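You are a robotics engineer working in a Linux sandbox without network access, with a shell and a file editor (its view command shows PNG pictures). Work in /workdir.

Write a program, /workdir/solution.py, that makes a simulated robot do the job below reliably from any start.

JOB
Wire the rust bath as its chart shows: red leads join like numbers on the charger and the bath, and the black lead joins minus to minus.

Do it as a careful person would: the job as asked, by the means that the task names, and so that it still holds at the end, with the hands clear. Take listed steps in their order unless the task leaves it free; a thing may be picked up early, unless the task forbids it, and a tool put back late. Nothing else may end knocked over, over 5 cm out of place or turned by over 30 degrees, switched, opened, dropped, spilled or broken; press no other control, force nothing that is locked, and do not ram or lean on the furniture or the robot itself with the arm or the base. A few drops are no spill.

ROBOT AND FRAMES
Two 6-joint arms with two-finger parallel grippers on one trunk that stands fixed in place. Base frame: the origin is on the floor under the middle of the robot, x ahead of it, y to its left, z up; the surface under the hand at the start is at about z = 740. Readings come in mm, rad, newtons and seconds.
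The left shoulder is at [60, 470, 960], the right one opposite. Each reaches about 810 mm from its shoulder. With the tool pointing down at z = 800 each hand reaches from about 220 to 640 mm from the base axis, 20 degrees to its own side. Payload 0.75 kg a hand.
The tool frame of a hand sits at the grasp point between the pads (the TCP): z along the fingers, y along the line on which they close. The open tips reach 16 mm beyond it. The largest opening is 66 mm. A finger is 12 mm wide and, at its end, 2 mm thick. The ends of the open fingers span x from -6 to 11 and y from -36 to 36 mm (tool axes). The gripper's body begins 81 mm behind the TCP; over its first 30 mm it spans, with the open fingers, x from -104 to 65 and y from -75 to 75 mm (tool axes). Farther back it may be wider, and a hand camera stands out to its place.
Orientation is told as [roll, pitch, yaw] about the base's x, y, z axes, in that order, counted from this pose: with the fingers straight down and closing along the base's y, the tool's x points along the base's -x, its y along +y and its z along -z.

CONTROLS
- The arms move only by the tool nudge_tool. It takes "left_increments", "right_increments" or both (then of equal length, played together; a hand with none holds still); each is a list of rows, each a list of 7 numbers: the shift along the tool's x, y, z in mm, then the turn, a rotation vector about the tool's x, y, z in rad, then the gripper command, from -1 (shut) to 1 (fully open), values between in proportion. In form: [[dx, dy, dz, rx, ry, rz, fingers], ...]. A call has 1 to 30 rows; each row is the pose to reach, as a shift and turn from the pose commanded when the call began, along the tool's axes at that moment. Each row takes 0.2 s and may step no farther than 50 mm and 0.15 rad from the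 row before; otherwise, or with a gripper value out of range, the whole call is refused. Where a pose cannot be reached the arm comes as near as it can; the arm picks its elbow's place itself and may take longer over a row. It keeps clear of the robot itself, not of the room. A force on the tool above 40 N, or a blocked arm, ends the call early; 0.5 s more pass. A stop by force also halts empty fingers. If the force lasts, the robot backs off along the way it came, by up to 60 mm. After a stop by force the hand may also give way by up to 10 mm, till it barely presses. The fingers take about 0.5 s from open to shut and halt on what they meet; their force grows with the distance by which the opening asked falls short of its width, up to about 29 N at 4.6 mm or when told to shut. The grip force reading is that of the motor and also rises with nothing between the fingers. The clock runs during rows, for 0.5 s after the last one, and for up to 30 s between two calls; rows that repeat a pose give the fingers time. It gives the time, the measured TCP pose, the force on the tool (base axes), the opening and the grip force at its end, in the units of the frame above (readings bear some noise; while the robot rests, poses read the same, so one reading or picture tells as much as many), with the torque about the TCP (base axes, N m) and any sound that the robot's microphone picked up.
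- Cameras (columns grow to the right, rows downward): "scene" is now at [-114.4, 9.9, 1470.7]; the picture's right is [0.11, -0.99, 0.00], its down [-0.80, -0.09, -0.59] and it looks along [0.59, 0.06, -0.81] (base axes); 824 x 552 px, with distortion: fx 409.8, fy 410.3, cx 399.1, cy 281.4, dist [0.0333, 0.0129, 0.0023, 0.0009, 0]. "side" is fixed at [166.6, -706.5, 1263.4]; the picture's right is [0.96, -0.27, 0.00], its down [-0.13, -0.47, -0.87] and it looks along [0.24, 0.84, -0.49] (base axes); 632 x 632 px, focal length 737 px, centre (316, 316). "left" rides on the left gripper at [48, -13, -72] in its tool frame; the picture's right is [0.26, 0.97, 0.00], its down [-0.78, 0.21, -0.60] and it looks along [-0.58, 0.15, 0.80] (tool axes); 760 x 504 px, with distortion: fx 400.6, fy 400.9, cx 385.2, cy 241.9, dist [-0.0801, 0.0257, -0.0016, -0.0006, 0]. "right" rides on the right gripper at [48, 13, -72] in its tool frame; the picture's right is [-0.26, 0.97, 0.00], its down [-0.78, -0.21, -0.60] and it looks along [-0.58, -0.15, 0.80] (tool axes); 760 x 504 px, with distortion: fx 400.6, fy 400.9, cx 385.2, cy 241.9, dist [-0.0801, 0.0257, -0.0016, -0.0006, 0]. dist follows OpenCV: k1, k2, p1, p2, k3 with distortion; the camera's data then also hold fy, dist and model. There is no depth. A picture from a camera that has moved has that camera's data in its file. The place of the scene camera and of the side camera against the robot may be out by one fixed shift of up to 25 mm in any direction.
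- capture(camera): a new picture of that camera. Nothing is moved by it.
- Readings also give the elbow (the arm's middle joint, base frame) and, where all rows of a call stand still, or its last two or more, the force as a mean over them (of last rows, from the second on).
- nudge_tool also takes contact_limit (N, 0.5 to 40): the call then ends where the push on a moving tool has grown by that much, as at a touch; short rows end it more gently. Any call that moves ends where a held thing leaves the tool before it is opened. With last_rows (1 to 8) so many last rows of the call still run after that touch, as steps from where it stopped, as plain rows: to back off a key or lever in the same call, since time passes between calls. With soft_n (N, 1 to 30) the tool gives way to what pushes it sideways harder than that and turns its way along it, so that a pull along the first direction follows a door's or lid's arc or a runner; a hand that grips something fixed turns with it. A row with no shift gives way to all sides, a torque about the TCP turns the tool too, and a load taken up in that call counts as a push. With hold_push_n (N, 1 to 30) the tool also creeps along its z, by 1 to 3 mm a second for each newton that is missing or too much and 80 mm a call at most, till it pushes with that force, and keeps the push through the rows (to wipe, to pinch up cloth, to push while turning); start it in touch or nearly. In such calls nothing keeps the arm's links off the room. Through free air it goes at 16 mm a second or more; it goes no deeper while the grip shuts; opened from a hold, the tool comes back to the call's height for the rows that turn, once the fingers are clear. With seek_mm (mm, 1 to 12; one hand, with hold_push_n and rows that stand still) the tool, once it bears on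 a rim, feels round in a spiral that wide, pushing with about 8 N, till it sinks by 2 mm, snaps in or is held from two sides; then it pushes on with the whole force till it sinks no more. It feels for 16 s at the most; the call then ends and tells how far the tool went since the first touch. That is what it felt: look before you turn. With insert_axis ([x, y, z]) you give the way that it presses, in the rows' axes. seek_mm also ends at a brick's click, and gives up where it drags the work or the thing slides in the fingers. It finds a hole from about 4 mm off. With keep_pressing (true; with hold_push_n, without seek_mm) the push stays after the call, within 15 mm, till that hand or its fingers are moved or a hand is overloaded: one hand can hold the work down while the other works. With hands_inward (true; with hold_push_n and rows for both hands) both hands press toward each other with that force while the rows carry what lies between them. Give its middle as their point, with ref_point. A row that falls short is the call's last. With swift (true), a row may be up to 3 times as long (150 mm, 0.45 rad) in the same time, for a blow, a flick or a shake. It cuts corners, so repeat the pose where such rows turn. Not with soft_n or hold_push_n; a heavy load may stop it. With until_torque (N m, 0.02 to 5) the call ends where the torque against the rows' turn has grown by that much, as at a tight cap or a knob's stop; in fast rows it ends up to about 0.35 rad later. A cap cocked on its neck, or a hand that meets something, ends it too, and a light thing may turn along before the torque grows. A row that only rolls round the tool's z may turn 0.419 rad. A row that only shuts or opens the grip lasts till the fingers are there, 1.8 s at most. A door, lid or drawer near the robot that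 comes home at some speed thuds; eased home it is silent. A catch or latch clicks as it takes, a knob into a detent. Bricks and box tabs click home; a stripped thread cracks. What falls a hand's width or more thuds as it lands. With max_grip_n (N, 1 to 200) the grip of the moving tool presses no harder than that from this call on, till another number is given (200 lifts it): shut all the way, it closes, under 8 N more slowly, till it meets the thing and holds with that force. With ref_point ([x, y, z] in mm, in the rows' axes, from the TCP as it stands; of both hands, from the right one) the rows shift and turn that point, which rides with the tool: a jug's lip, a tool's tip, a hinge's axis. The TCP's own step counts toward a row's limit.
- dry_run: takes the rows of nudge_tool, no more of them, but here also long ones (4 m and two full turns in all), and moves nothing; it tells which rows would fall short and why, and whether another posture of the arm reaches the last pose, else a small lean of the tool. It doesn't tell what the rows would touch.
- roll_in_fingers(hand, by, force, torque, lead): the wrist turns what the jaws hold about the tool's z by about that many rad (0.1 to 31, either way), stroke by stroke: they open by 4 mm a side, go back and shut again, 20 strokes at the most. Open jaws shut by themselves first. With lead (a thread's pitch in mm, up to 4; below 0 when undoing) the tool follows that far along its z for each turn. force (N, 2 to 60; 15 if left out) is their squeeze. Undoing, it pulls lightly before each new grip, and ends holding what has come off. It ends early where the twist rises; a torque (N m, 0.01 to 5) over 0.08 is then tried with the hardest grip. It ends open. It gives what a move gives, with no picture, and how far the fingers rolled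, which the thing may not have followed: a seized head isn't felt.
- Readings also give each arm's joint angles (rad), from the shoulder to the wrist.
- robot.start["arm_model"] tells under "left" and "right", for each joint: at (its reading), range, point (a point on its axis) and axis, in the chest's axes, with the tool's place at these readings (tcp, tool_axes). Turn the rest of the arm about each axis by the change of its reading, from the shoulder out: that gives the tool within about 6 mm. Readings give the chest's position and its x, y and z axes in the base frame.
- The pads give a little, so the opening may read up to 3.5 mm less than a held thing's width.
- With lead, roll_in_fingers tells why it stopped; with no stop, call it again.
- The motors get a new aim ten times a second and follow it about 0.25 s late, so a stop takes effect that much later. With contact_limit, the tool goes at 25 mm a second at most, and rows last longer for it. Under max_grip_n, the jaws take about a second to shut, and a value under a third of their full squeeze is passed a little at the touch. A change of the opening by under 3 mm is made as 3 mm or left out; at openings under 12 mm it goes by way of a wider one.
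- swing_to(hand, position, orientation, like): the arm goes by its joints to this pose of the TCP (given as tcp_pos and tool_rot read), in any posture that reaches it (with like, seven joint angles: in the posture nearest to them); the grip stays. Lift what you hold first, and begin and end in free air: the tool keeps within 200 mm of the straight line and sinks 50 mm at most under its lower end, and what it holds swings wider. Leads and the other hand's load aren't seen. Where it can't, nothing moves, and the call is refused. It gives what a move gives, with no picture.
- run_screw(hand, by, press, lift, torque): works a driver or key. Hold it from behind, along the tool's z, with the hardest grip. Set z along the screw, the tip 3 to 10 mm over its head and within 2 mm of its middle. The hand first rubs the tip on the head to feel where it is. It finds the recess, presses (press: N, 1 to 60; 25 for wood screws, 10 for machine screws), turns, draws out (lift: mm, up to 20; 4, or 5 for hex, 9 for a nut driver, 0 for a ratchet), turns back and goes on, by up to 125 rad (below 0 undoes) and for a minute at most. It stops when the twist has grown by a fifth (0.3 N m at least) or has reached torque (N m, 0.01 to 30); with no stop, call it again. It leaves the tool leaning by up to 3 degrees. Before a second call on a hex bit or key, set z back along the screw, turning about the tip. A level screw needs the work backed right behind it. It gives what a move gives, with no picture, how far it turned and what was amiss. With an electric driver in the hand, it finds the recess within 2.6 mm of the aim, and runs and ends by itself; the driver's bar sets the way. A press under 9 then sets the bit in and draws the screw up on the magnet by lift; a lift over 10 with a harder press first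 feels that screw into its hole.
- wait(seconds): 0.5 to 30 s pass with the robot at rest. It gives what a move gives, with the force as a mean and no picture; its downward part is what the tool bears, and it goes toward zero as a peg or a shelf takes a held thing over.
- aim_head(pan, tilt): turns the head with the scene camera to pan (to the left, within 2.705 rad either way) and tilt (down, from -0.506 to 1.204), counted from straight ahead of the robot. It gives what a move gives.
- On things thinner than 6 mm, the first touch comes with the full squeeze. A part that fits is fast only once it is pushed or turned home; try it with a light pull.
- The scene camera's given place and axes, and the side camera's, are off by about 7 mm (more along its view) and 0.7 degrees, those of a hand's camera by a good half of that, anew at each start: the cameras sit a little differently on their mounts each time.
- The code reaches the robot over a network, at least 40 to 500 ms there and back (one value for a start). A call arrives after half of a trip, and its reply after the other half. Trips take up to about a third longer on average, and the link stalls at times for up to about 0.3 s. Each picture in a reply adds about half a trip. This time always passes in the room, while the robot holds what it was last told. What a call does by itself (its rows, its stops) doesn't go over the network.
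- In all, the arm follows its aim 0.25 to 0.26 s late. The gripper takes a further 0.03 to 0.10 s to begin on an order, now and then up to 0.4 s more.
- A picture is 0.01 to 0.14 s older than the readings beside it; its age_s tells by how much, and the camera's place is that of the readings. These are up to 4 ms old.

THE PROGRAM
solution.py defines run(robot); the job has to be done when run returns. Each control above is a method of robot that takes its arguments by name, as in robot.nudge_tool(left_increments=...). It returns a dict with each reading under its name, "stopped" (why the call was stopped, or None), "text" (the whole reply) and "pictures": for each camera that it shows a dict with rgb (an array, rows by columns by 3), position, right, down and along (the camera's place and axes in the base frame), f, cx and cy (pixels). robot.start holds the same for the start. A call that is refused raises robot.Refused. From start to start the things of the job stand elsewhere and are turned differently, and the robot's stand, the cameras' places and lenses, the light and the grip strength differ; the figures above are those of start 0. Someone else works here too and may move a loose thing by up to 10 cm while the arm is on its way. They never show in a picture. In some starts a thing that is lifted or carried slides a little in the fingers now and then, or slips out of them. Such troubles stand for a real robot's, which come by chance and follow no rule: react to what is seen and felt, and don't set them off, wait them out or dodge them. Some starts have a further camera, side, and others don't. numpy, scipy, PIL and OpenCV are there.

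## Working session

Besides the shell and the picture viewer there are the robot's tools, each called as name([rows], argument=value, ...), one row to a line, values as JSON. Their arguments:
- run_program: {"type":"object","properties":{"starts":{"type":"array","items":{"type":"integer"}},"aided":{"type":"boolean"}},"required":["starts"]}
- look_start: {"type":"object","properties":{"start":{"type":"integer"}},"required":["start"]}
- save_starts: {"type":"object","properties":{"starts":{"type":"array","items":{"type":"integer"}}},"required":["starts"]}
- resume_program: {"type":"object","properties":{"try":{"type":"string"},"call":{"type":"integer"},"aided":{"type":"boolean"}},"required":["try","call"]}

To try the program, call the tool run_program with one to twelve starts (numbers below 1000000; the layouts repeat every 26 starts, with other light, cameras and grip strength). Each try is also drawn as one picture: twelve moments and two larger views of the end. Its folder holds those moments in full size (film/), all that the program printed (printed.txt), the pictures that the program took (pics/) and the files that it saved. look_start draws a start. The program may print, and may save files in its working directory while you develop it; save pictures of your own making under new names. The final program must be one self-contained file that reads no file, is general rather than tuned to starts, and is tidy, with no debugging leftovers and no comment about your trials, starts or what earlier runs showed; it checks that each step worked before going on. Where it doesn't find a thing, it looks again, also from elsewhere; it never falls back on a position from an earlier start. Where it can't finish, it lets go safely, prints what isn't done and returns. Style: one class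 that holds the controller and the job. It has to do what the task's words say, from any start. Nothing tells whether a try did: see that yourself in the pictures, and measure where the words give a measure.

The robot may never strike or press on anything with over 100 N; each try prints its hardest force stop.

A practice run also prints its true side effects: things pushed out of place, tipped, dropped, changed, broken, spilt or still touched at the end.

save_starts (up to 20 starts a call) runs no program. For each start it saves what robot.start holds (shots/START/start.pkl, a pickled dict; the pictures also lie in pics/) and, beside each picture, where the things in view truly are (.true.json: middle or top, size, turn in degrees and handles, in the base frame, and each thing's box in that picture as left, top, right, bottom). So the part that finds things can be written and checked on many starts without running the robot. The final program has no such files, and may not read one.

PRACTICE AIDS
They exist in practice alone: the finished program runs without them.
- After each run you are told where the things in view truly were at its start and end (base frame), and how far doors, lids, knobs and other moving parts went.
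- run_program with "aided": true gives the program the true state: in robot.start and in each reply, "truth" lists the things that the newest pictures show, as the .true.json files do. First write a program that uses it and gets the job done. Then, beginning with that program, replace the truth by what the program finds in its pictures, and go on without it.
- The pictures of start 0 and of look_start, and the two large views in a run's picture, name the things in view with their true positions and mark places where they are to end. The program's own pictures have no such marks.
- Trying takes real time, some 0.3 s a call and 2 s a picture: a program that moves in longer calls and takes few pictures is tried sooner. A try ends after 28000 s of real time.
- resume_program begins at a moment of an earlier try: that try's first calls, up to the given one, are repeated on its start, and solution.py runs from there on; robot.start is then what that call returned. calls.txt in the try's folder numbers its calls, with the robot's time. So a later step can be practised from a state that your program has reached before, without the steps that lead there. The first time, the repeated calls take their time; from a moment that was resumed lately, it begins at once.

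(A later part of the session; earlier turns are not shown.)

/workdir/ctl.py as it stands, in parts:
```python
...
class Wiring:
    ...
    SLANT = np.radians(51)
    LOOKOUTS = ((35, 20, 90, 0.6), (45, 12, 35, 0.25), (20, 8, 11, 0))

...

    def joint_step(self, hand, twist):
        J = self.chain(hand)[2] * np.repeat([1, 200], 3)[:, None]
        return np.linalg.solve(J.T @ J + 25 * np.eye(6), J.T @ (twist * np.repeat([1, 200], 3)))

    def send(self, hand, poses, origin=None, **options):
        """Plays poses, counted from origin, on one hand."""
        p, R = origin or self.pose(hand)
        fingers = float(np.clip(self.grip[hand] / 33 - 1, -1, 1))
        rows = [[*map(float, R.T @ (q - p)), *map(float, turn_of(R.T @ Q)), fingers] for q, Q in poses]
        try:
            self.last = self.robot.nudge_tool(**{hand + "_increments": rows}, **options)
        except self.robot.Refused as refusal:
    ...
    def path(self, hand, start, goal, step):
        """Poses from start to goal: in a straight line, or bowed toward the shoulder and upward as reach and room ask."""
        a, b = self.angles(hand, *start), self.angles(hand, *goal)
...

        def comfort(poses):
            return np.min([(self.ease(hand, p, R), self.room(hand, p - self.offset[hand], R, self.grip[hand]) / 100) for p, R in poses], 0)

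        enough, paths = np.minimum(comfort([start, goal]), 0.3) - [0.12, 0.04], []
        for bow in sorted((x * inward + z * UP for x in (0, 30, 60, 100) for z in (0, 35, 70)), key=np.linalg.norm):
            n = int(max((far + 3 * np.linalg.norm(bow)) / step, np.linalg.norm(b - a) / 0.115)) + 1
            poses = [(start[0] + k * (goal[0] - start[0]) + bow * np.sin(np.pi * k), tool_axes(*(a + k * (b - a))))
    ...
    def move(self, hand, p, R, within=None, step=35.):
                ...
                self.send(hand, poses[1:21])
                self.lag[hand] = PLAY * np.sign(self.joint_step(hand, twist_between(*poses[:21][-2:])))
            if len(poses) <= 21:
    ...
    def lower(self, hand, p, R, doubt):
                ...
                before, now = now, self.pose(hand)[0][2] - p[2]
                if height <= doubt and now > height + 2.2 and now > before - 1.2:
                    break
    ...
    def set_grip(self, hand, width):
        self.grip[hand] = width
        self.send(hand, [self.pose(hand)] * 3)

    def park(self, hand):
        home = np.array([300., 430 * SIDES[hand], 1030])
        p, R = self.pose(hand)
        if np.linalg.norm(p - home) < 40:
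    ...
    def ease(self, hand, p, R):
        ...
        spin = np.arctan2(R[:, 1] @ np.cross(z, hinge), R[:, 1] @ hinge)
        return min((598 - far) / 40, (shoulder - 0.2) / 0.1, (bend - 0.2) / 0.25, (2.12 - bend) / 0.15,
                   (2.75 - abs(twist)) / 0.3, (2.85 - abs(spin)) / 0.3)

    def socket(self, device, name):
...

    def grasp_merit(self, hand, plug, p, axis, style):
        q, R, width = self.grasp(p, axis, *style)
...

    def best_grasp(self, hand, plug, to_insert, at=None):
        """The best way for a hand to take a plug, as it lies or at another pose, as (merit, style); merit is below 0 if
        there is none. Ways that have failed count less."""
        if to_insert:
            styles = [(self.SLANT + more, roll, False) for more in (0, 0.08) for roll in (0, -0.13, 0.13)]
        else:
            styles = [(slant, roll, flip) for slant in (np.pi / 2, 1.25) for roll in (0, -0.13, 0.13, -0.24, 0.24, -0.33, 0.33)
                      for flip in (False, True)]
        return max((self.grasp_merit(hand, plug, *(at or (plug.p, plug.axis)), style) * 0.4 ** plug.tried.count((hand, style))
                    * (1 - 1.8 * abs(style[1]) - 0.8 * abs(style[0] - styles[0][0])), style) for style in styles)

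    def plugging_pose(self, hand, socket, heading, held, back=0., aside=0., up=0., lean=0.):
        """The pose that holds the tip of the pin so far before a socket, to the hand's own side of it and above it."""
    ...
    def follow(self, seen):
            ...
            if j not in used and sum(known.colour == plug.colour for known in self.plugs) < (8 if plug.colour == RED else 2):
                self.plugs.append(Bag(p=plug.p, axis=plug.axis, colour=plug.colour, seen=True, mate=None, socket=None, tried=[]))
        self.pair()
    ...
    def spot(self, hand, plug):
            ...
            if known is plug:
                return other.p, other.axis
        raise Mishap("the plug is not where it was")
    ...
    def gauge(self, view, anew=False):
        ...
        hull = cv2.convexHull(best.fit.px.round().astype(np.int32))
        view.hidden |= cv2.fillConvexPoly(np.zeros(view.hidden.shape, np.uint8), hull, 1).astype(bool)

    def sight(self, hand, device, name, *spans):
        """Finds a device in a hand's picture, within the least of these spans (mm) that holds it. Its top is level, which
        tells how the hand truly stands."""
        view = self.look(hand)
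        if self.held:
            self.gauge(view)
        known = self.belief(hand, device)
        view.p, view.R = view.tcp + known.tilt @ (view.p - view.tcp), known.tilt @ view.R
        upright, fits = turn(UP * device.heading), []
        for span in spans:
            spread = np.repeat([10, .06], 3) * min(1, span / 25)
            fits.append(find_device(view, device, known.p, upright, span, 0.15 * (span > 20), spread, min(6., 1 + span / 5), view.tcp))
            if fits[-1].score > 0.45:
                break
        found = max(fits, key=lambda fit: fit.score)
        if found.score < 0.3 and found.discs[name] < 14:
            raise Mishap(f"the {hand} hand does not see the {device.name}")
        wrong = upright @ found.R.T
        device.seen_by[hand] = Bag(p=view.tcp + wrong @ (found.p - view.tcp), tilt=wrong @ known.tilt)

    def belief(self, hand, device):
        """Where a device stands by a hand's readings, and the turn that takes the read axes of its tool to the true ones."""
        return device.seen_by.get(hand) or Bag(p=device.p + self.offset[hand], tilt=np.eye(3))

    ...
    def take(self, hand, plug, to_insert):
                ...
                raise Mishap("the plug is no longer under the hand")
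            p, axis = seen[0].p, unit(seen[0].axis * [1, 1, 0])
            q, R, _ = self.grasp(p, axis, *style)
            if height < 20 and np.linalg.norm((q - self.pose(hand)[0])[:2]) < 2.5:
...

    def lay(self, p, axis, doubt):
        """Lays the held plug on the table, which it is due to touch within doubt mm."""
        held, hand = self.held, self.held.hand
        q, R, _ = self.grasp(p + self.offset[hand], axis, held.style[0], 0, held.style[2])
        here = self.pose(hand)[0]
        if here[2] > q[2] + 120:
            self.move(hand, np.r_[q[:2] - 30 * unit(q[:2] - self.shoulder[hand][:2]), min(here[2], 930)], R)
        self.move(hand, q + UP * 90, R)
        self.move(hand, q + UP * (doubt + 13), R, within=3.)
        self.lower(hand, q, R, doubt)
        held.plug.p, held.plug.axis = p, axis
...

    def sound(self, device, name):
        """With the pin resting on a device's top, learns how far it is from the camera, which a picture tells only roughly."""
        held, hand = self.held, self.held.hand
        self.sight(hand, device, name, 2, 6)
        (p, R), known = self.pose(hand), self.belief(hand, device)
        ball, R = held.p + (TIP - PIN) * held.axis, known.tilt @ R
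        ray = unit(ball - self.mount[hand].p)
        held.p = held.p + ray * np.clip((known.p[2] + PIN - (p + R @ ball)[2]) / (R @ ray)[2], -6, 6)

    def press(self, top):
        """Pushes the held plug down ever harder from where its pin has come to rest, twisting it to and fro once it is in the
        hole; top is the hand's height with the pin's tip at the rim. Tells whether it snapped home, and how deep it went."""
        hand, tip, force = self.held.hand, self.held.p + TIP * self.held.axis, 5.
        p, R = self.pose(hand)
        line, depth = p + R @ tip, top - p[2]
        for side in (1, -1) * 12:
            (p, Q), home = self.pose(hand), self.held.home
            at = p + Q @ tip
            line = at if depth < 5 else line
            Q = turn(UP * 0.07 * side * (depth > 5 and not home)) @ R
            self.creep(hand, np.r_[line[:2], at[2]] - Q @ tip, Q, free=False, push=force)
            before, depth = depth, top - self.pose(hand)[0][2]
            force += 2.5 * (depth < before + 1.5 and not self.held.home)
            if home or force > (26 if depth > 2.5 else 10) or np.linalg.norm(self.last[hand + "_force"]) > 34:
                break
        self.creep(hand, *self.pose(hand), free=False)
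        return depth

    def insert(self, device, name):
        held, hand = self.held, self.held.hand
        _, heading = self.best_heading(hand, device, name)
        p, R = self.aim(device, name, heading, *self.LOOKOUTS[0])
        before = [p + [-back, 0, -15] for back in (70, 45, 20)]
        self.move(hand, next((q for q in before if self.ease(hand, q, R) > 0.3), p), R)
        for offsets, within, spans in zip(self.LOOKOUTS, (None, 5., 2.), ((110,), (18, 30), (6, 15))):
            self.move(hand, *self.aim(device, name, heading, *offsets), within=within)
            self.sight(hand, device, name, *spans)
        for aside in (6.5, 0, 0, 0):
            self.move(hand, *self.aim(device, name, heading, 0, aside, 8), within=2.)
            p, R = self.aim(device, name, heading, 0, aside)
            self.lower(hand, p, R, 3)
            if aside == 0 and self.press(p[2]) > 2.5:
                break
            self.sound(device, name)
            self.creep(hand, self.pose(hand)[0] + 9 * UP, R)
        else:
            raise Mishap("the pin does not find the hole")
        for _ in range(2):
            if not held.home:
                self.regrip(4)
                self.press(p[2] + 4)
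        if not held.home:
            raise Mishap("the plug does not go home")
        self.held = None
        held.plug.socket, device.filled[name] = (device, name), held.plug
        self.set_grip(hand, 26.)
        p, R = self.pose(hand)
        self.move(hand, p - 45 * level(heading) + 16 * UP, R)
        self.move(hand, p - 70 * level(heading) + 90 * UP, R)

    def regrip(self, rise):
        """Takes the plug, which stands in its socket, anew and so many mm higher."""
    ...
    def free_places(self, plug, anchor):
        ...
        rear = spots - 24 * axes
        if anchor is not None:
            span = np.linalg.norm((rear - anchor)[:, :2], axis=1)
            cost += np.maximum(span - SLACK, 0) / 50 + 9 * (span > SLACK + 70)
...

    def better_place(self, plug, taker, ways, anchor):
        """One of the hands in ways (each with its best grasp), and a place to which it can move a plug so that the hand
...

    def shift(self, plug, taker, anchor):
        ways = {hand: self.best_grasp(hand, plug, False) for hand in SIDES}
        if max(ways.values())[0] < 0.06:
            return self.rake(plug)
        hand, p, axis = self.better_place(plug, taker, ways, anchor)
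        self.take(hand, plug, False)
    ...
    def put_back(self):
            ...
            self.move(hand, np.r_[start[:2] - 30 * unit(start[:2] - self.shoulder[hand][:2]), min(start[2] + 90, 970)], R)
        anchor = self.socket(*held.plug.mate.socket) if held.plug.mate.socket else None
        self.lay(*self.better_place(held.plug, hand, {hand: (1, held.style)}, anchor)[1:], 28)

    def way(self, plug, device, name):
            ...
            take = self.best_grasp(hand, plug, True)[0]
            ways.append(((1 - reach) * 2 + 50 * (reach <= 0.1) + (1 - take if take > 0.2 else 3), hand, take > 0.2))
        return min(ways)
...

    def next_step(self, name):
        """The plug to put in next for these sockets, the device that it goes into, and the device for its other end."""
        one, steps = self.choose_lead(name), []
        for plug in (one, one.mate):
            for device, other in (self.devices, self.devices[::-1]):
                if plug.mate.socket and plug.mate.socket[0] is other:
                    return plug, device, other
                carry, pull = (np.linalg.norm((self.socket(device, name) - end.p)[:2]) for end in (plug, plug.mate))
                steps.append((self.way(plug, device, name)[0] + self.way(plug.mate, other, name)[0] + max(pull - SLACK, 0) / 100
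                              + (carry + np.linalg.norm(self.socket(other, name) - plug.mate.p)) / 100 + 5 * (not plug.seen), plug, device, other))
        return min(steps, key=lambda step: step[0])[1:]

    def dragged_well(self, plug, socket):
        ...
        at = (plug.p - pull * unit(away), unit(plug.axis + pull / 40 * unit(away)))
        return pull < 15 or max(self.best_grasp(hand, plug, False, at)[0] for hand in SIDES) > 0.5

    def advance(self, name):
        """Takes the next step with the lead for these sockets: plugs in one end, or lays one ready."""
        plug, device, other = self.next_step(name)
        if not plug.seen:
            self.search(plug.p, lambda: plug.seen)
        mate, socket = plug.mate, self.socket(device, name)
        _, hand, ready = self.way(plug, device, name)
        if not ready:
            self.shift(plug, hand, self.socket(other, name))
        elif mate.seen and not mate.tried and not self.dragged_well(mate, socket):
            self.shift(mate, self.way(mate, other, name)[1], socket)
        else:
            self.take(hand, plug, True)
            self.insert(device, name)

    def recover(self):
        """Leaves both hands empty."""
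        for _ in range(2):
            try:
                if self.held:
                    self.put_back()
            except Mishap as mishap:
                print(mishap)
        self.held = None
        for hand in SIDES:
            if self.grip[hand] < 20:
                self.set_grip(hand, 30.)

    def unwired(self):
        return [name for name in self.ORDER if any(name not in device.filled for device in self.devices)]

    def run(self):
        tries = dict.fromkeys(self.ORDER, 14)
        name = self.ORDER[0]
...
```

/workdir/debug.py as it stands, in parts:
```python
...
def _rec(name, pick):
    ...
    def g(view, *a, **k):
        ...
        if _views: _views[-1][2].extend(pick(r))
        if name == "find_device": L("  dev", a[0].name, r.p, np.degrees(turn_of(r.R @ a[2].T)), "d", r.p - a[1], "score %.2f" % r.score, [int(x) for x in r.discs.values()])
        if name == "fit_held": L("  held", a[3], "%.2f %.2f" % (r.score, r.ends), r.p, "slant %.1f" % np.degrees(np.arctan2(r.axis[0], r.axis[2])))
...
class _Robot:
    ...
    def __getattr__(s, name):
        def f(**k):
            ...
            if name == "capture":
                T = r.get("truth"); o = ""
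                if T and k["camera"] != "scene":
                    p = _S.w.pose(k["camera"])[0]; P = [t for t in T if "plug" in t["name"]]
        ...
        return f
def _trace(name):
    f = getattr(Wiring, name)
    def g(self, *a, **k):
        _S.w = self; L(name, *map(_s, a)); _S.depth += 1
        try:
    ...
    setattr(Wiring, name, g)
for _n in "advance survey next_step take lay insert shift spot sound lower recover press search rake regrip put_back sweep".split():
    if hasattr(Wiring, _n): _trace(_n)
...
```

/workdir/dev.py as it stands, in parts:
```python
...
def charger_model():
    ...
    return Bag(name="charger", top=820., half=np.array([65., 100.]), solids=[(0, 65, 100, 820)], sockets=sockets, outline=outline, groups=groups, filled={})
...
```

```bash
cd /workdir && cp ctl.py ctl_v3.py && cat edit.py && cat > ed1.py <<'E'
from edit import Src
s=Src('ctl.py')
s.rep("LOOKOUTS = ((35, 20, 90, 0.6), (45, 12, 35, 0.25), (20, 8, 11, 0))","LOOKOUTS = ((70, 20, 85, 0.6), (45, 12, 35, 0.25), (20, 8, 13, 0))")
s.put('joint_step','''
    def joint_step(self, hand, twist):
        """The turns of the joints that shift and turn the tool by twist."""
        p, R, _ = self.chain(hand)
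        goal, step, weight = (p + twist[:3], turn(twist[3:]) @ R), np.zeros(6), np.repeat([1, 200], 3)
        for _ in range(3):
            *pose, J = self.chain(hand, step)
            J = J * weight[:, None]
            step = step + np.linalg.solve(J.T @ J + 25 * np.eye(6), J.T @ (twist_between(pose, goal) * weight))
        return step
''')
s.rep('''        def comfort(poses):
            return np.min([(self.ease(hand, p, R), self.room(hand, p - self.offset[hand], R, self.grip[hand]) / 100) for p, R in poses], 0)

        enough, paths = np.minimum(comfort([start, goal]), 0.3) - [0.12, 0.04], []
''','''        def comfort(poses):
            return np.min([(self.ease(hand, p, R), self.room(hand, p - self.offset[hand], R, self.grip[hand]) / 100,
                            self.slack(p - self.offset[hand]) / 400) for p, R in poses], 0)

        enough, paths = np.minimum(comfort([start, goal]), 0.3) - [0.12, 0.04, 0.03], []
''')
s.rep('''bowed toward the shoulder and upward as reach and room ask."""''','''bowed toward the shoulder and upward as reach, room and cord ask."""''')
s.rep("np.sign(self.joint_step(hand, twist_between(*poses[:21][-2:])))","np.sign(self.joint_step(hand, 0.2 * twist_between(*poses[:21][-2:])))")
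s.put('creep','''
    def creep(self, hand, p, R, free=True, push=0., **options):
        """A short, exact move. Each joint is told to go further by the lag of its friction, and by what it gives under
        a downward push (N) on the held pin. In free air that lag is known anew for each joint that moves."""
        start, lag, J = self.pose(hand), self.lag[hand], self.chain(hand)[2]
        step = self.joint_step(hand, twist_between(start, (p, R)))
        way = step + self.joint_step(hand, np.r_[-2 * np.sign(push) * UP, 0, 0, 0])
        lead = np.where(np.abs(way) > 0.0008, np.sign(way) * PLAY, np.clip(lag, -PLAY, PLAY))
        if push:
            lead = lead + J.T @ np.r_[-push * UP, np.cross(R @ (self.held.p + TIP * self.held.axis), -push * UP)] / STIFFNESS
        knots = [lag, lead, lead + step]
        changes = [a + k * (b - a) for a, b in zip(knots, knots[1:])
                   for n in [int(np.linalg.norm(J @ (b - a) * np.repeat([1, 150], 3)) / (5 if push else 14)) + 1] for k in np.arange(1, n + 1) / n]
        self.send(hand, [self.chain(hand, change)[:2] for change in changes[-30:]], self.chain(hand, lag)[:2], **options)
        moved = -self.joint_step(hand, twist_between(self.pose(hand), start))
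        lag = lead + step - moved
        self.lag[hand] = np.where(np.abs(moved) > 0.0026, np.sign(moved) * PLAY, np.clip(lag, -PLAY, PLAY)) if free else lag
''')
s.rep("if height <= doubt and now > height + 2.2 and now > before - 1.2:","if height + 2.2 < now < doubt + 1 and now > before - 1.2:")
s.put('bear','''
    def bear(self, hand, R, push, **options):
        """Presses the held plug down with push (N) till it sinks no further."""
        line = self.pose(hand)[0]
        for _ in range(6):
            before = self.pose(hand)[0][2]
            self.creep(hand, np.r_[line[:2], before], R, free=False, push=push, **options)
            if self.pose(hand)[0][2] > before - 0.7:
                break
''',after='lower')
s.rep('''        return min((598 - far) / 40, (shoulder - 0.2) / 0.1, (bend - 0.2) / 0.25, (2.12 - bend) / 0.15,
                   (2.75 - abs(twist)) / 0.3, (2.85 - abs(spin)) / 0.3)
''','''        facing = wrapped(heading_of(np.cross(R[:, 1], UP)) - heading_of(wrist))
        return min((598 - far) / 40, (shoulder - 0.2) / 0.1, (bend - 0.2) / 0.25, (2.12 - bend) / 0.15,
                   (2.75 - abs(twist)) / 0.3, (2.85 - max(abs(spin), abs(facing))) / 0.3)
''')
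s.put('slack','''
    def slack(self, p):
        """How much cord is to spare with the held plug at p."""
        mate = self.held and self.held.plug.mate
        return CORD - np.linalg.norm(p - (self.socket(*mate.socket) + 30 * UP if mate.socket else mate.p)) if mate else CORD
''',after='socket')
s.put('best_grasp','''
    def best_grasp(self, hand, plug, to_insert, at=None):
        """The best way for a hand to take a plug, as it lies or at another pose, as (merit, style); merit is below 0 if
        there is none. Ways that have failed count less."""
        p, axis = at or (plug.p, plug.axis)
        ways = [(self.grasp_merit(hand, plug, p, axis, style) * (0.85 - 1.5 * abs(roll) - 0.7 * (UPRIGHT - slant)), style)
                for slant in (UPRIGHT, 1.25) for roll in (0, -0.13, 0.13, -0.24, 0.24, -0.33, 0.33)
                for style in [(slant, roll, False), (slant, roll, True)][:2 - to_insert]]
        if to_insert:
            ways.append((self.sure_merit(hand, plug, p, axis, self.SLANT, 0.12), (self.SLANT, 0, False)))
        return max((merit * 0.4 ** plug.tried.count((hand, style)), style) for merit, style in ways)
''')
s.put('sure_merit','''
    def sure_merit(self, hand, plug, p, axis, slant, swing):
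        """The merit of a grasp for plugging that still holds if the plug lies turned by swing, either way."""
        merit = 1.
        for angle in (0, swing, -swing):
            if merit > 0:
                merit = min(merit, self.grasp_merit(hand, plug, p, turn(UP * angle) @ axis, (slant, 0, False)))
        return merit
''',after='grasp_merit')
s.rep('''        view.hidden |= cv2''','''        view.hidden |= cv2''')
s.put('sight','''
    def sight(self, hand, device, name, *spans):
        """Finds a device in a hand's picture, within the least of these spans (mm) that holds it. Its top is level, which
        tells how the hand truly stands. Returns how much of the socket's surroundings a cord covers, or None if the device
        is not seen."""
        view = self.look(hand)
        self.gauge(view)
        known = self.belief(hand, device)
        view.p, view.R = view.tcp + known.tilt @ (view.p - view.tcp), known.tilt @ view.R
        upright, fits = turn(UP * device.heading), []
        for span, lift in [(span, 0) for span in spans] + [(spans[-1], lift * min(1, spans[-1] / 15)) for lift in (7, -7)]:
            spread = np.repeat([10, .06], 3) * min(1, span / 25)
            fits.append(find_device(view, device, known.p + lift * UP, upright, span, 0.15 * (span > 20), spread, min(6., 1 + span / 5), view.tcp))
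            if fits[-1].score > 0.45:
                break
        found = max(fits, key=lambda fit: fit.score)
        if found.score < 0.3 and found.discs[name] < 14:
            return None
        wrong = upright @ found.R.T
        device.seen_by[hand] = Bag(p=view.tcp + wrong @ (found.p - view.tcp), tilt=wrong @ known.tilt)
        px = project(view, found.p + (device.sockets[name] + device.watched) @ found.R.T)
        return np.mean((sample(view.paint, RED, px) + sample(view.paint, DARK, px) > 0.6) & in_sight(view, px))
''')
s.rep('''            p, axis = seen[0].p, unit(seen[0].axis * [1, 1, 0])
''','''            p, axis = seen[0].p, unit(seen[0].axis * [1, 1, 0])
''')
s.rep('''        self.grip[hand] = width
        for height in (40, 17, 17, 17):
            q, R, _ = self.grasp(p, axis, *style)
''','''        self.grip[hand] = width
        for height in (40, 17, 17, 17):
            q, R, _ = self.grasp(p, axis, *style)
            if self.ease(hand, q, R) < -0.2:
                raise Mishap("the plug lies turned out of reach")
''')
s.rep('''        return other.p, other.axis''','''        return other.p, unit(other.axis * [1, 1, 0])''')
s.put('hover','''
    def hover(self, p, axis, style, doubt):
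        """Brings the held plug over a spot of the table, and lowers it till it touches, which is due within doubt mm."""
        hand = self.held.hand
        q, R, _ = self.grasp(p + self.offset[hand], axis, *style)
        here = self.pose(hand)[0]
        if here[2] > q[2] + 120:
            self.move(hand, np.r_[q[:2] - 30 * unit(q[:2] - self.shoulder[hand][:2]), min(here[2], 930)], R)
        self.move(hand, q + UP * 70 - 25 * axis, R)
        self.move(hand, q + UP * (doubt + 13), R, within=4.)
        self.lower(hand, q, R, doubt)
        return R
''',after='take')
s.put('lay','''
    def lay(self, p, axis, doubt):
        held, hand = self.held, self.held.hand
        R = self.hover(p, axis, (held.style[0], 0, held.style[2]), doubt)
        held.plug.p, held.plug.axis = p, axis
        held.plug.laid.append((p, axis))
        self.held = None
        self.set_grip(hand, 30.)
        self.move(hand, self.pose(hand)[0] + UP * 60, R)
''')
s.put('trim','''
    def trim(self):
        """Brings the held plug to its slant for plugging: pressed flat on the table in a light grip, it turns between the pads."""
        held, hand = self.held, self.held.hand
        for _ in range(4):
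            if abs(np.arctan2(held.axis[0], held.axis[2]) - self.SLANT - 0.02) < 0.14:
                return
            held.style = (self.SLANT, 0, False)
            _, p, axis = self.better_place(held.plug, None, {hand: (1, held.style)})
            held.plug.laid.append((p, axis))
            R = self.hover(p, axis, held.style, 20 if self.pose(hand)[0][2] < 880 else 28)
            self.bear(hand, R, 7., max_grip_n=6.)
            self.send(hand, [self.pose(hand)] * 5, max_grip_n=200.)
            self.creep(hand, *self.pose(hand), free=False)
            self.move(hand, self.pose(hand)[0] + UP * 70, R, step=25.)
            held.axis = R.T @ axis
            self.gauge(self.look(hand), anew=True)
        raise Mishap("the plug does not take its slant")
''',after='lay')
s.put('approach','''
    def approach(self, device, name, heading):
        """Brings the pin close to a socket by sight, and starts again from further off where it loses sight of it.

        Tells whether a cord lies near the socket."""
        hand = self.held.hand
        p, R = self.aim(device, name, heading, *self.LOOKOUTS[0])
        before = [p + [-back, 0, -10] for back in (40, 20)]
        self.move(hand, next((q for q in before if self.ease(hand, q, R) > 0.3), p), R)
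        for again in range(3):
            covered = []
            for offsets, within, spans in zip(self.LOOKOUTS, (12., 5., 2.5), ((110,), (18, 30), (6, 15))):
                self.move(hand, *self.aim(device, name, heading, *(offsets + again * np.array([12, -4, 3, 0]))), within=within)
                covered.append(self.sight(hand, device, name, *spans))
                if covered[-1] is None:
                    break
            else:
                return max(covered[1:]) > 0.03
            device.seen_by.pop(hand, None)
        raise Mishap(f"the {hand} hand does not see the {device.name}")
''',after='aim')
s.put('alight','''
    def alight(self, device, name, heading, aside, drift=np.zeros(3)):
        """Sets the pin down lightly, so far beside a socket, allowing for the drift of the arm. Returns the pose aimed at."""
        hand = self.held.hand
        p, R = self.aim(device, name, heading, 0, aside)
        if self.pose(hand)[0][2] < p[2] + 5:
            self.creep(hand, np.r_[self.pose(hand)[0][:2], p[2] + 9], R)
        self.move(hand, p - drift + 9 * UP, R, within=2.5)
        self.lower(hand, p - drift, R, 2)
        return p, R

    def sweep(self, device, name, heading):
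        """Runs the pin round a socket from beside it, to push any cord out of the way."""
        hand = self.held.hand
        for angle in np.radians(np.arange(0, 406, 45)):
            p, R = self.aim(device, name, heading, 10.5 * np.sin(angle), 10.5 * np.cos(angle))
            self.creep(hand, np.r_[p[:2], max(self.pose(hand)[0][2], p[2] - 2)], R, free=False, push=1.5)
''',after='approach')
s.put('sound','''
    def sound(self, device, name):
        """With the pin pressed on a device's top, learns how far it is from the camera, which a picture tells only roughly."""
        held, hand = self.held, self.held.hand
        self.sight(hand, device, name, 2, 6)
        (p, R), known = self.pose(hand), self.belief(hand, device)
        ball, R = held.p + (TIP - PIN) * held.axis, known.tilt @ R
        ray = unit(ball - self.mount[hand].p)
        held.p = held.p + ray * np.clip((known.p[2] + PIN - (p + R @ ball)[2]) / (R @ ray)[2], -6, 6)
''')
s.put('press','''
    def press(self, top):
        """Pushes the held plug down ever harder from where its pin has come to rest, twisting it to and fro once it is in the
        hole, and easing off if the hand wanders; top is the hand's height with the pin's tip at the rim. Returns the depth."""
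        hand, tip, force = self.held.hand, self.held.p + TIP * self.held.axis, 5.
        p, R = self.pose(hand)
        line, depth = p + R @ tip, top - p[2]
        for side in (1, -1) * 12:
            (p, Q), home = self.pose(hand), self.held.home
            at = p + Q @ tip
            line = at if depth < 5 else line
            Q = turn(UP * 0.07 * side * (depth > 5 and not home)) @ R
            self.creep(hand, np.r_[line[:2], at[2]] - Q @ tip, Q, free=False, push=force)
            p, Q = self.pose(hand)
            before, depth = depth, top - p[2]
            force += 2.5 * (depth < before + 1.5 and not self.held.home)
            if (home or force > (26 if depth > 3.5 else 10) or np.linalg.norm(self.last[hand + "_force"]) > 34
                    or np.linalg.norm((p + Q @ tip - line)[:2]) > 6):
                break
        self.creep(hand, *self.pose(hand), free=False)
        return depth
''')
s.put('insert','''
    def insert(self, device, name):
        held, hand = self.held, self.held.hand
        _, heading = self.best_heading(hand, device, name)
        in_the_way, drift = self.approach(device, name, heading), np.zeros(3)
        for attempt in range(8):
            if attempt % 3 == 0:
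                _, R = self.alight(device, name, heading, 7.5)
                self.bear(hand, R, 3.5)
                if in_the_way or attempt:
                    self.sweep(device, name, heading)
                    self.bear(hand, R, 3.5)
                self.sound(device, name)
            p, R = self.alight(device, name, heading, 0, drift)
            drift = drift + 0.6 * np.clip(self.pose(hand)[0] - p, -2.5, 2.5) * [1, 1, 0]
            depth = self.press(p[2])
            if depth > 3.5:
                break
            self.sound(device, name)
        for _ in range(3):
            if not held.home and depth > 3.5:
                if depth > 9:
                    self.regrip(np.clip(depth - 11, 0, 5))
                depth = self.press(self.pose(hand)[0][2] + min(depth, 11))
        if not held.home:
            raise Mishap("the plug does not go home")
        self.held = None
        held.plug.socket, device.filled[name] = (device, name), held.plug
        self.set_grip(hand, 26.)
        p, R = self.pose(hand)
        self.move(hand, p - 45 * level(heading) + 16 * UP, R)
        self.move(hand, p - 70 * level(heading) + 90 * UP, R)
''')
s.rep('''        if anchor is not None:
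            span''','''        for p, axis in plug.laid:
            cost += 0.7 * np.exp(-np.linalg.norm(spots - p, axis=1) / 30 - 2 * (1 - axes @ axis))
        if anchor is not None:
            span''')
s.put('better_place','''
    def better_place(self, plug, taker, ways, anchor=None):
        """One of the hands in ways (each with its best grasp), and a place to which it can move a plug so that the hand
        named taker, if any, can take it for plugging, even if the cord turns it somewhat."""
        best = (np.inf,)
        for p, axis, cost in self.free_places(plug, self.socket(*plug.mate.socket) if plug.mate.socket else anchor):
            if cost > best[0]:
                break
            for hand, (own, (slant, _, flip)) in ways.items():
                merit = self.grasp_merit(hand, plug, p, axis, (slant, 0, flip)) if own > 0 else 0
                if taker and merit > 0.2:
                    merit = min(merit + 0.3, max(self.sure_merit(taker, plug, p, axis, slant, 0.4) for slant in (UPRIGHT, 1.25)))
                if merit > 0.2:
                    best = min(best, (cost + 1.5 * (1 - merit) + 1 - own, hand, p, axis), key=lambda way: way[0])
        if len(best) == 1:
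            raise Mishap("there is no way to move the plug to a better place")
        return best[1:]
''')
s.rep("def shift(self, plug, taker, anchor):","def shift(self, plug, taker, anchor=None):")
s.rep('''        anchor = self.socket(*held.plug.mate.socket) if held.plug.mate.socket else None
        self.lay(*self.better_place(held.plug, hand, {hand: (1, held.style)}, anchor)[1:], 28)''','''        self.lay(*self.better_place(held.plug, hand, {hand: (1, held.style)})[1:], 28)''')
s.rep("(1 - take if take > 0.2 else 3), hand, take > 0.2)","(1 - take if take > 0.15 else 3), hand, take > 0.15)")
s.put('next_step','''
    def next_step(self, name):
        """The plug to put in next for these sockets, the device that it goes into, and the device for its other end.

        The charger's end comes first: that drags the other end least."""
        one = self.choose_lead(name)
        for plug in (one, one.mate):
            if plug.mate.socket:
                return plug, *sorted(self.devices, key=lambda device: device is plug.mate.socket[0])
        return min((one, one.mate), key=lambda plug: np.linalg.norm(plug.p - self.socket(self.devices[0], name)) + 200 * (not plug.seen)), *self.devices
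''')
s.rep("for hand in SIDES) > 0.5\n","for hand in SIDES) > 0.45\n")
s.put('advance','''
    def advance(self, name):
        """Takes the next step with the lead for these sockets: plugs in one end, or lays one ready."""
        plug, device, other = self.next_step(name)
        if not plug.seen:
            self.search(plug.p, lambda: plug.seen)
        mate, socket = plug.mate, self.socket(device, name)
        _, hand, ready = self.way(plug, device, name)
        if not ready:
            self.shift(plug, hand)
        elif mate.seen and len(mate.tried + mate.laid) < 2 and self.graspable(mate) and not self.dragged_well(mate, socket):
            self.shift(mate, self.way(mate, other, name)[1], socket)
        else:
            self.take(hand, plug, True)
            self.trim()
            self.insert(device, name)
''')
s.put('graspable','''
    def graspable(self, plug):
        return max(self.best_grasp(hand, plug, False)[0] for hand in SIDES) > 0.05
''',after='better_place')
s.rep('''        ways = {hand: self.best_grasp(hand, plug, False) for hand in SIDES}
        if max(ways.values())[0] < 0.06:
            return self.rake(plug)
        hand, p, axis = self.better_place(plug, taker, ways, anchor)''','''        if not self.graspable(plug):
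            return self.rake(plug)
        hand, p, axis = self.better_place(plug, taker, {hand: self.best_grasp(hand, plug, False) for hand in SIDES}, anchor)''')
s.rep("and self.graspable(mate) and not","and not")
s.put('recover','''
    def recover(self):
        """Leaves both hands empty."""
        for _ in range(2):
            try:
                if self.held:
                    self.put_back()
            except Mishap as mishap:
                print(mishap)
        self.held = None
        for hand in SIDES:
            if self.grip[hand] < 20:
                self.grip[hand] = 30.
                try:
                    self.send(hand, [self.pose(hand)] * 3, max_grip_n=200.)
                except Mishap as mishap:
                    print(mishap)
''')
s.rep("socket=None, tried=[]))","socket=None, tried=[], laid=[]))")
s.save()
import re
g=open('geo.py').read().replace("SLACK = 320.","SLACK = 340.\nUPRIGHT = np.pi / 2"); open('geo.py','w').write(g)
d=open('dev.py').read()
d=d.replace('''sockets=sockets, outline=outline, groups=groups, filled={})


def bath''','''sockets=sockets, outline=outline,
               groups=groups, watched=np.vstack([circle(0, 0, radius, 0, 40)[:, :3] for radius in (13, 15)]), filled={})


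def bath''').replace('''(-5, 71, 104, 846)], sockets=sockets, outline=outline, groups=groups, filled={})''','''(-5, 71, 104, 846)], sockets=sockets,
               outline=outline, groups=groups, watched=np.vstack([circle(0, 0, radius, 0, 40)[:, :3] for radius in (6, 8)]), filled={})''')
d=d.replace("(sight[:, 2] > 0.25)","(sight[:, 2] > 0.16)")
open('dev.py','w').write(d)
v=open('vis.py').read()
v=v.replace("[4, 4, lift, .15, .03], [max(2., 1.3 / grain), 2, 2])","[4, 4, lift, .15, 0.02 * lift + 0.02], [max(2., 1.3 / grain), 2, 2, 2])")
open('vis.py','w').write(v)
t=open('t8.py').read().replace("tried=[]))","tried=[],laid=[]))"); open('t8.py','w').write(t)
E
python3 ed1.py && python3 - <<'E'
s=open('/workdir/debug.py').read()
s=s.replace("regrip put_back sweep","regrip put_back sweep trim approach sight")
s=s.replace('''        _S.w = self; L(name''','''        if name == "advance": _pickle.dump(_state(self), open("s%04d.pkl" % _S.n, "wb"))
        _S.w = self; L(name''')
s=s.replace('''def _trace(name):''','''def _state(w):
    ix = lambda p: next((i for i, q in enumerate(w.plugs) if q is p), None)
    return dict(devices=[(d.p, d.heading, d.seen_by, {n: ix(p) for n, p in d.filled.items()}) for d in w.devices], offset=w.offset, table=w.table, mount=w.mount,
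                plugs=[dict(vars(p), mate=ix(p.mate), socket=p.socket and (p.socket[0].name == "bath", p.socket[1])) for p in w.plugs], leads={n: ix(p) for n, p in w.leads.items()},
                pic=_S.scene, last={k: v for k, v in w.last.items() if k not in ("pictures", "truth")})
def _trace(name):''')
s=s.replace('''                T = r.get("truth"); o = ""
''','''                T = r.get("truth"); o = ""; pic = r["pictures"][k["camera"]]
                if k["camera"] == "scene": _S.scene = dict(pic, rgb=cv2.imencode(".png", pic["rgb"])[1])
                else: _S.pic = {a: b for a, b in pic.items() if a != "rgb"}
''')
s=s.replace('''        if name == "find_device": L(''','''        if name == "find_device" and len(a) > 7:
            with open("fits.pkl", "ab") as o: _pickle.dump(dict(n=_S.n, pic=_S.pic, p=view.p, R=view.R, tcp=view.tcp, hidden=np.packbits(view.hidden), dev=a[0].name, filled={n: p.colour for n, p in a[0].filled.items()}, args=a[1:], found=(r.p, r.R, r.score, r.discs)), o)
        if name == "find_device": L(''')
open('/workdir/debug.py','w').write(s)
E
python3 build.py && cat > t10.py <<'E'
from t8 import *
import time
for n in range(26):
    w=world(n); st=w.robot.start; w.scene=make_view(st['pictures']['scene'])
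    P=sorted(w.plugs,key=lambda p:-p.p[0]); Lf=[p for p in P if p.axis[1]>0]; Rt=[p for p in P if p.axis[1]<=0]
    if len(Lf)!=len(Rt): print(n,'odd')
    for a,b in zip(Lf,Rt): a.mate,b.mate=b,a
    o='%2d '%n
    for name,a,b in zip(w.ORDER,Lf,Rt):
        c,h,r=w.way(a,w.devices[0],name); m,sty=w.best_grasp(h,a,True); o+='| %s%.1f/%d'%(h[0],m,np.degrees(sty[0]))
        c,h,r=w.way(b,w.devices[1],name); m,sty=w.best_grasp(h,b,True); o+=' %s %s%4.1f/%d '%(' ' if w.dragged_well(b,w.socket(w.devices[0],name)) else 'D',h[0].upper(),m,np.degrees(sty[0]))
        w.plugs=[p for p in w.plugs if p is not a and p is not b]; w.devices[0].filled[name]=a; w.devices[1].filled[name]=b
    print(o)
E
python3 t10.py
```

```text
import re
class Src:
    def __init__(s,f='ctl.py'): s.f=f; s.s=open(f).read()
    def put(s,name,new,after=None):
        m=re.search(r'^    def %s\(.*?(?=^    def |^    # ---|^\ndef run|\Z)'%(after or name),s.s,re.S|re.M)
        assert m,name
        new=new.strip('\n')+'\n\n' if new else ''
        s.s=s.s[:m.end()]+new+s.s[m.end():] if after else s.s[:m.start()]+new+s.s[m.end():]
    def rep(s,a,b,n=1):
        assert s.s.count(a)>=1,a
        assert n==0 or s.s.count(a)==n,(s.s.count(a),a)
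        s.s=s.s.replace(a,b)
    def save(s): open(s.f,'w').write(s.s)
 0 | l0.8/90 D R-0.2/71 | l0.6/90 D R 0.5/90 | l1.0/51   R 0.8/90 | l0.7/90   R 1.0/51 | l0.4/90   R 0.4/90 
 1 | l0.1/90 D L-0.2/71 | l0.5/90 D R 0.7/90 | l0.8/90   L 0.0/51 | l1.0/51   R 1.0/51 | l1.0/51   L 0.1/51 
 2 | l0.5/90 D R 0.7/90 | l0.8/51 D R 0.4/90 | r-0.2/71   R 0.8/90 | l1.0/51 D R 1.0/51 | l0.8/90   R 1.0/51 
 3 | l0.1/90 D L-0.2/71 | l0.5/90 D R 0.6/90 | l0.8/90   R 0.7/90 | l1.0/51   R 1.0/51 | l1.0/51   R 1.0/51 
 4 | l0.4/90 D L-0.3/71 | l0.8/51 D R 0.7/90 | l0.8/90   R 0.8/90 | l0.8/90 D R 1.0/51 | l1.0/51   R 1.0/51 
 5 | l0.3/90 D R 0.2/90 | l0.4/90 D R 0.6/90 | l0.8/90   R 0.7/90 | l1.0/51   R 1.0/51 | l1.0/51   R 1.0/51 
 6 | l0.5/90 D R 0.8/90 | l0.8/51   R 0.8/90 | l1.0/51   R 0.9/51 | l0.9/51   R 1.0/51 | l0.5/90   R 0.5/90 
 7 | l0.2/90 D L-0.2/71 | l0.5/90   R 0.8/90 | l0.7/51   R 0.8/90 | l1.0/51   R 0.6/90 | l1.0/51   R 1.0/51 
 8 | l0.0/90 D R 0.2/90 | l0.5/90 D R 0.5/90 | l0.7/90   R 0.8/90 | l1.0/51   R 1.0/51 | l0.9/51   R 1.0/51 
 9 | l0.2/90 D L-0.3/71 | l0.4/90 D R 0.8/90 | l0.8/90   R 1.0/51 | l1.0/51   R 0.9/51 | l1.0/51   R 1.0/51 
10 | l0.4/90 D R 0.1/90 | l0.7/90 D R 0.6/90 | l0.7/51   R 0.6/90 | l1.0/51   R 1.0/51 | l0.5/90   R 0.5/90 
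11 | l0.3/90 D R 0.5/90 | l0.4/90 D R 0.8/90 | l0.8/90   R 0.8/90 | l0.8/90   R 1.0/51 | l1.0/51   R 1.0/51 
12 | l0.5/90 D R 0.3/90 | l0.7/90   R 0.8/90 | l0.8/90   R 0.8/51 | l1.0/51   R 1.0/51 | l0.5/90   R 0.5/90 
13 | l0.6/90 D R 0.3/90 | l0.6/90 D R 0.5/90 | l0.8/90   R 0.8/90 | l1.0/51   R 0.7/90 | l0.5/90   R 0.7/90 
14 | l0.3/90 D L-0.3/71 | l0.4/90 D R 0.7/90 | l0.9/51   R 0.6/90 | l1.0/51   R 0.9/51 | l0.4/90   L-0.1/71 
15 | l0.1/90 D R 0.4/90 | l0.4/90   R 0.7/90 | l0.7/90   R 1.0/51 | l0.9/51   R 1.0/51 | l0.5/90   R 0.4/90 
16 | l0.8/90 D L-0.2/71 | l0.7/90 D R 0.7/90 | l0.8/90   L 0.3/51 | l0.8/51   R 1.0/51 | l1.0/51   L 0.3/51 
17 | l0.3/90 D L-0.3/71 | l0.4/90   R 0.8/90 | l0.8/90   R 0.8/90 | l1.0/51   R 1.0/51 | l1.0/51   R 1.0/51 
18 | l0.4/90 D R 0.2/90 | l0.7/90 D R 0.7/90 | l0.8/90   R 0.9/51 | l1.0/51   R 1.0/51 | l0.8/90   R 1.0/51 
19 | l0.4/90 D R 0.2/90 | l0.8/90 D R 0.8/90 | l0.8/90   R 0.8/90 | l1.0/51   R 1.0/51 | l0.5/90   R 0.4/90 
20 | l0.4/90 D L-0.2/71 | l0.8/90 D R 0.8/90 | l1.0/51   L-0.2/71 | l1.0/51   R 0.9/51 | l0.7/90   L 0.3/71 
21 | l0.2/90 D L-0.1/71 | l0.3/90 D R 0.7/90 | l0.7/90   L 0.4/51 | l1.0/51   R 0.6/90 | l0.5/90   L-0.1/71 
22 | l0.7/90 D R 0.1/90 | l0.8/90 D R 0.5/90 | l0.8/90   R 0.7/90 | l1.0/51   R 1.0/51 | l1.0/51   R 1.0/51 
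23 | l0.5/90 D R 0.4/90 | l0.7/90   R 0.8/90 | l0.8/51   R 0.8/90 | l1.0/51   R 1.0/51 | l1.0/51   R 1.0/51 
24 | l0.4/90 D R 0.2/90 | l0.7/90 D R 0.5/90 | l0.6/90   R 0.6/90 | l1.0/51   R 1.0/51 | l0.4/90   R 0.7/90 
25 | l0.8/90 D L-0.1/71 | l0.6/90   R 0.8/90 | l0.8/90   R 0.8/90 | l1.0/51   R 0.9/51 | l1.0/51   L 0.4/71 
```

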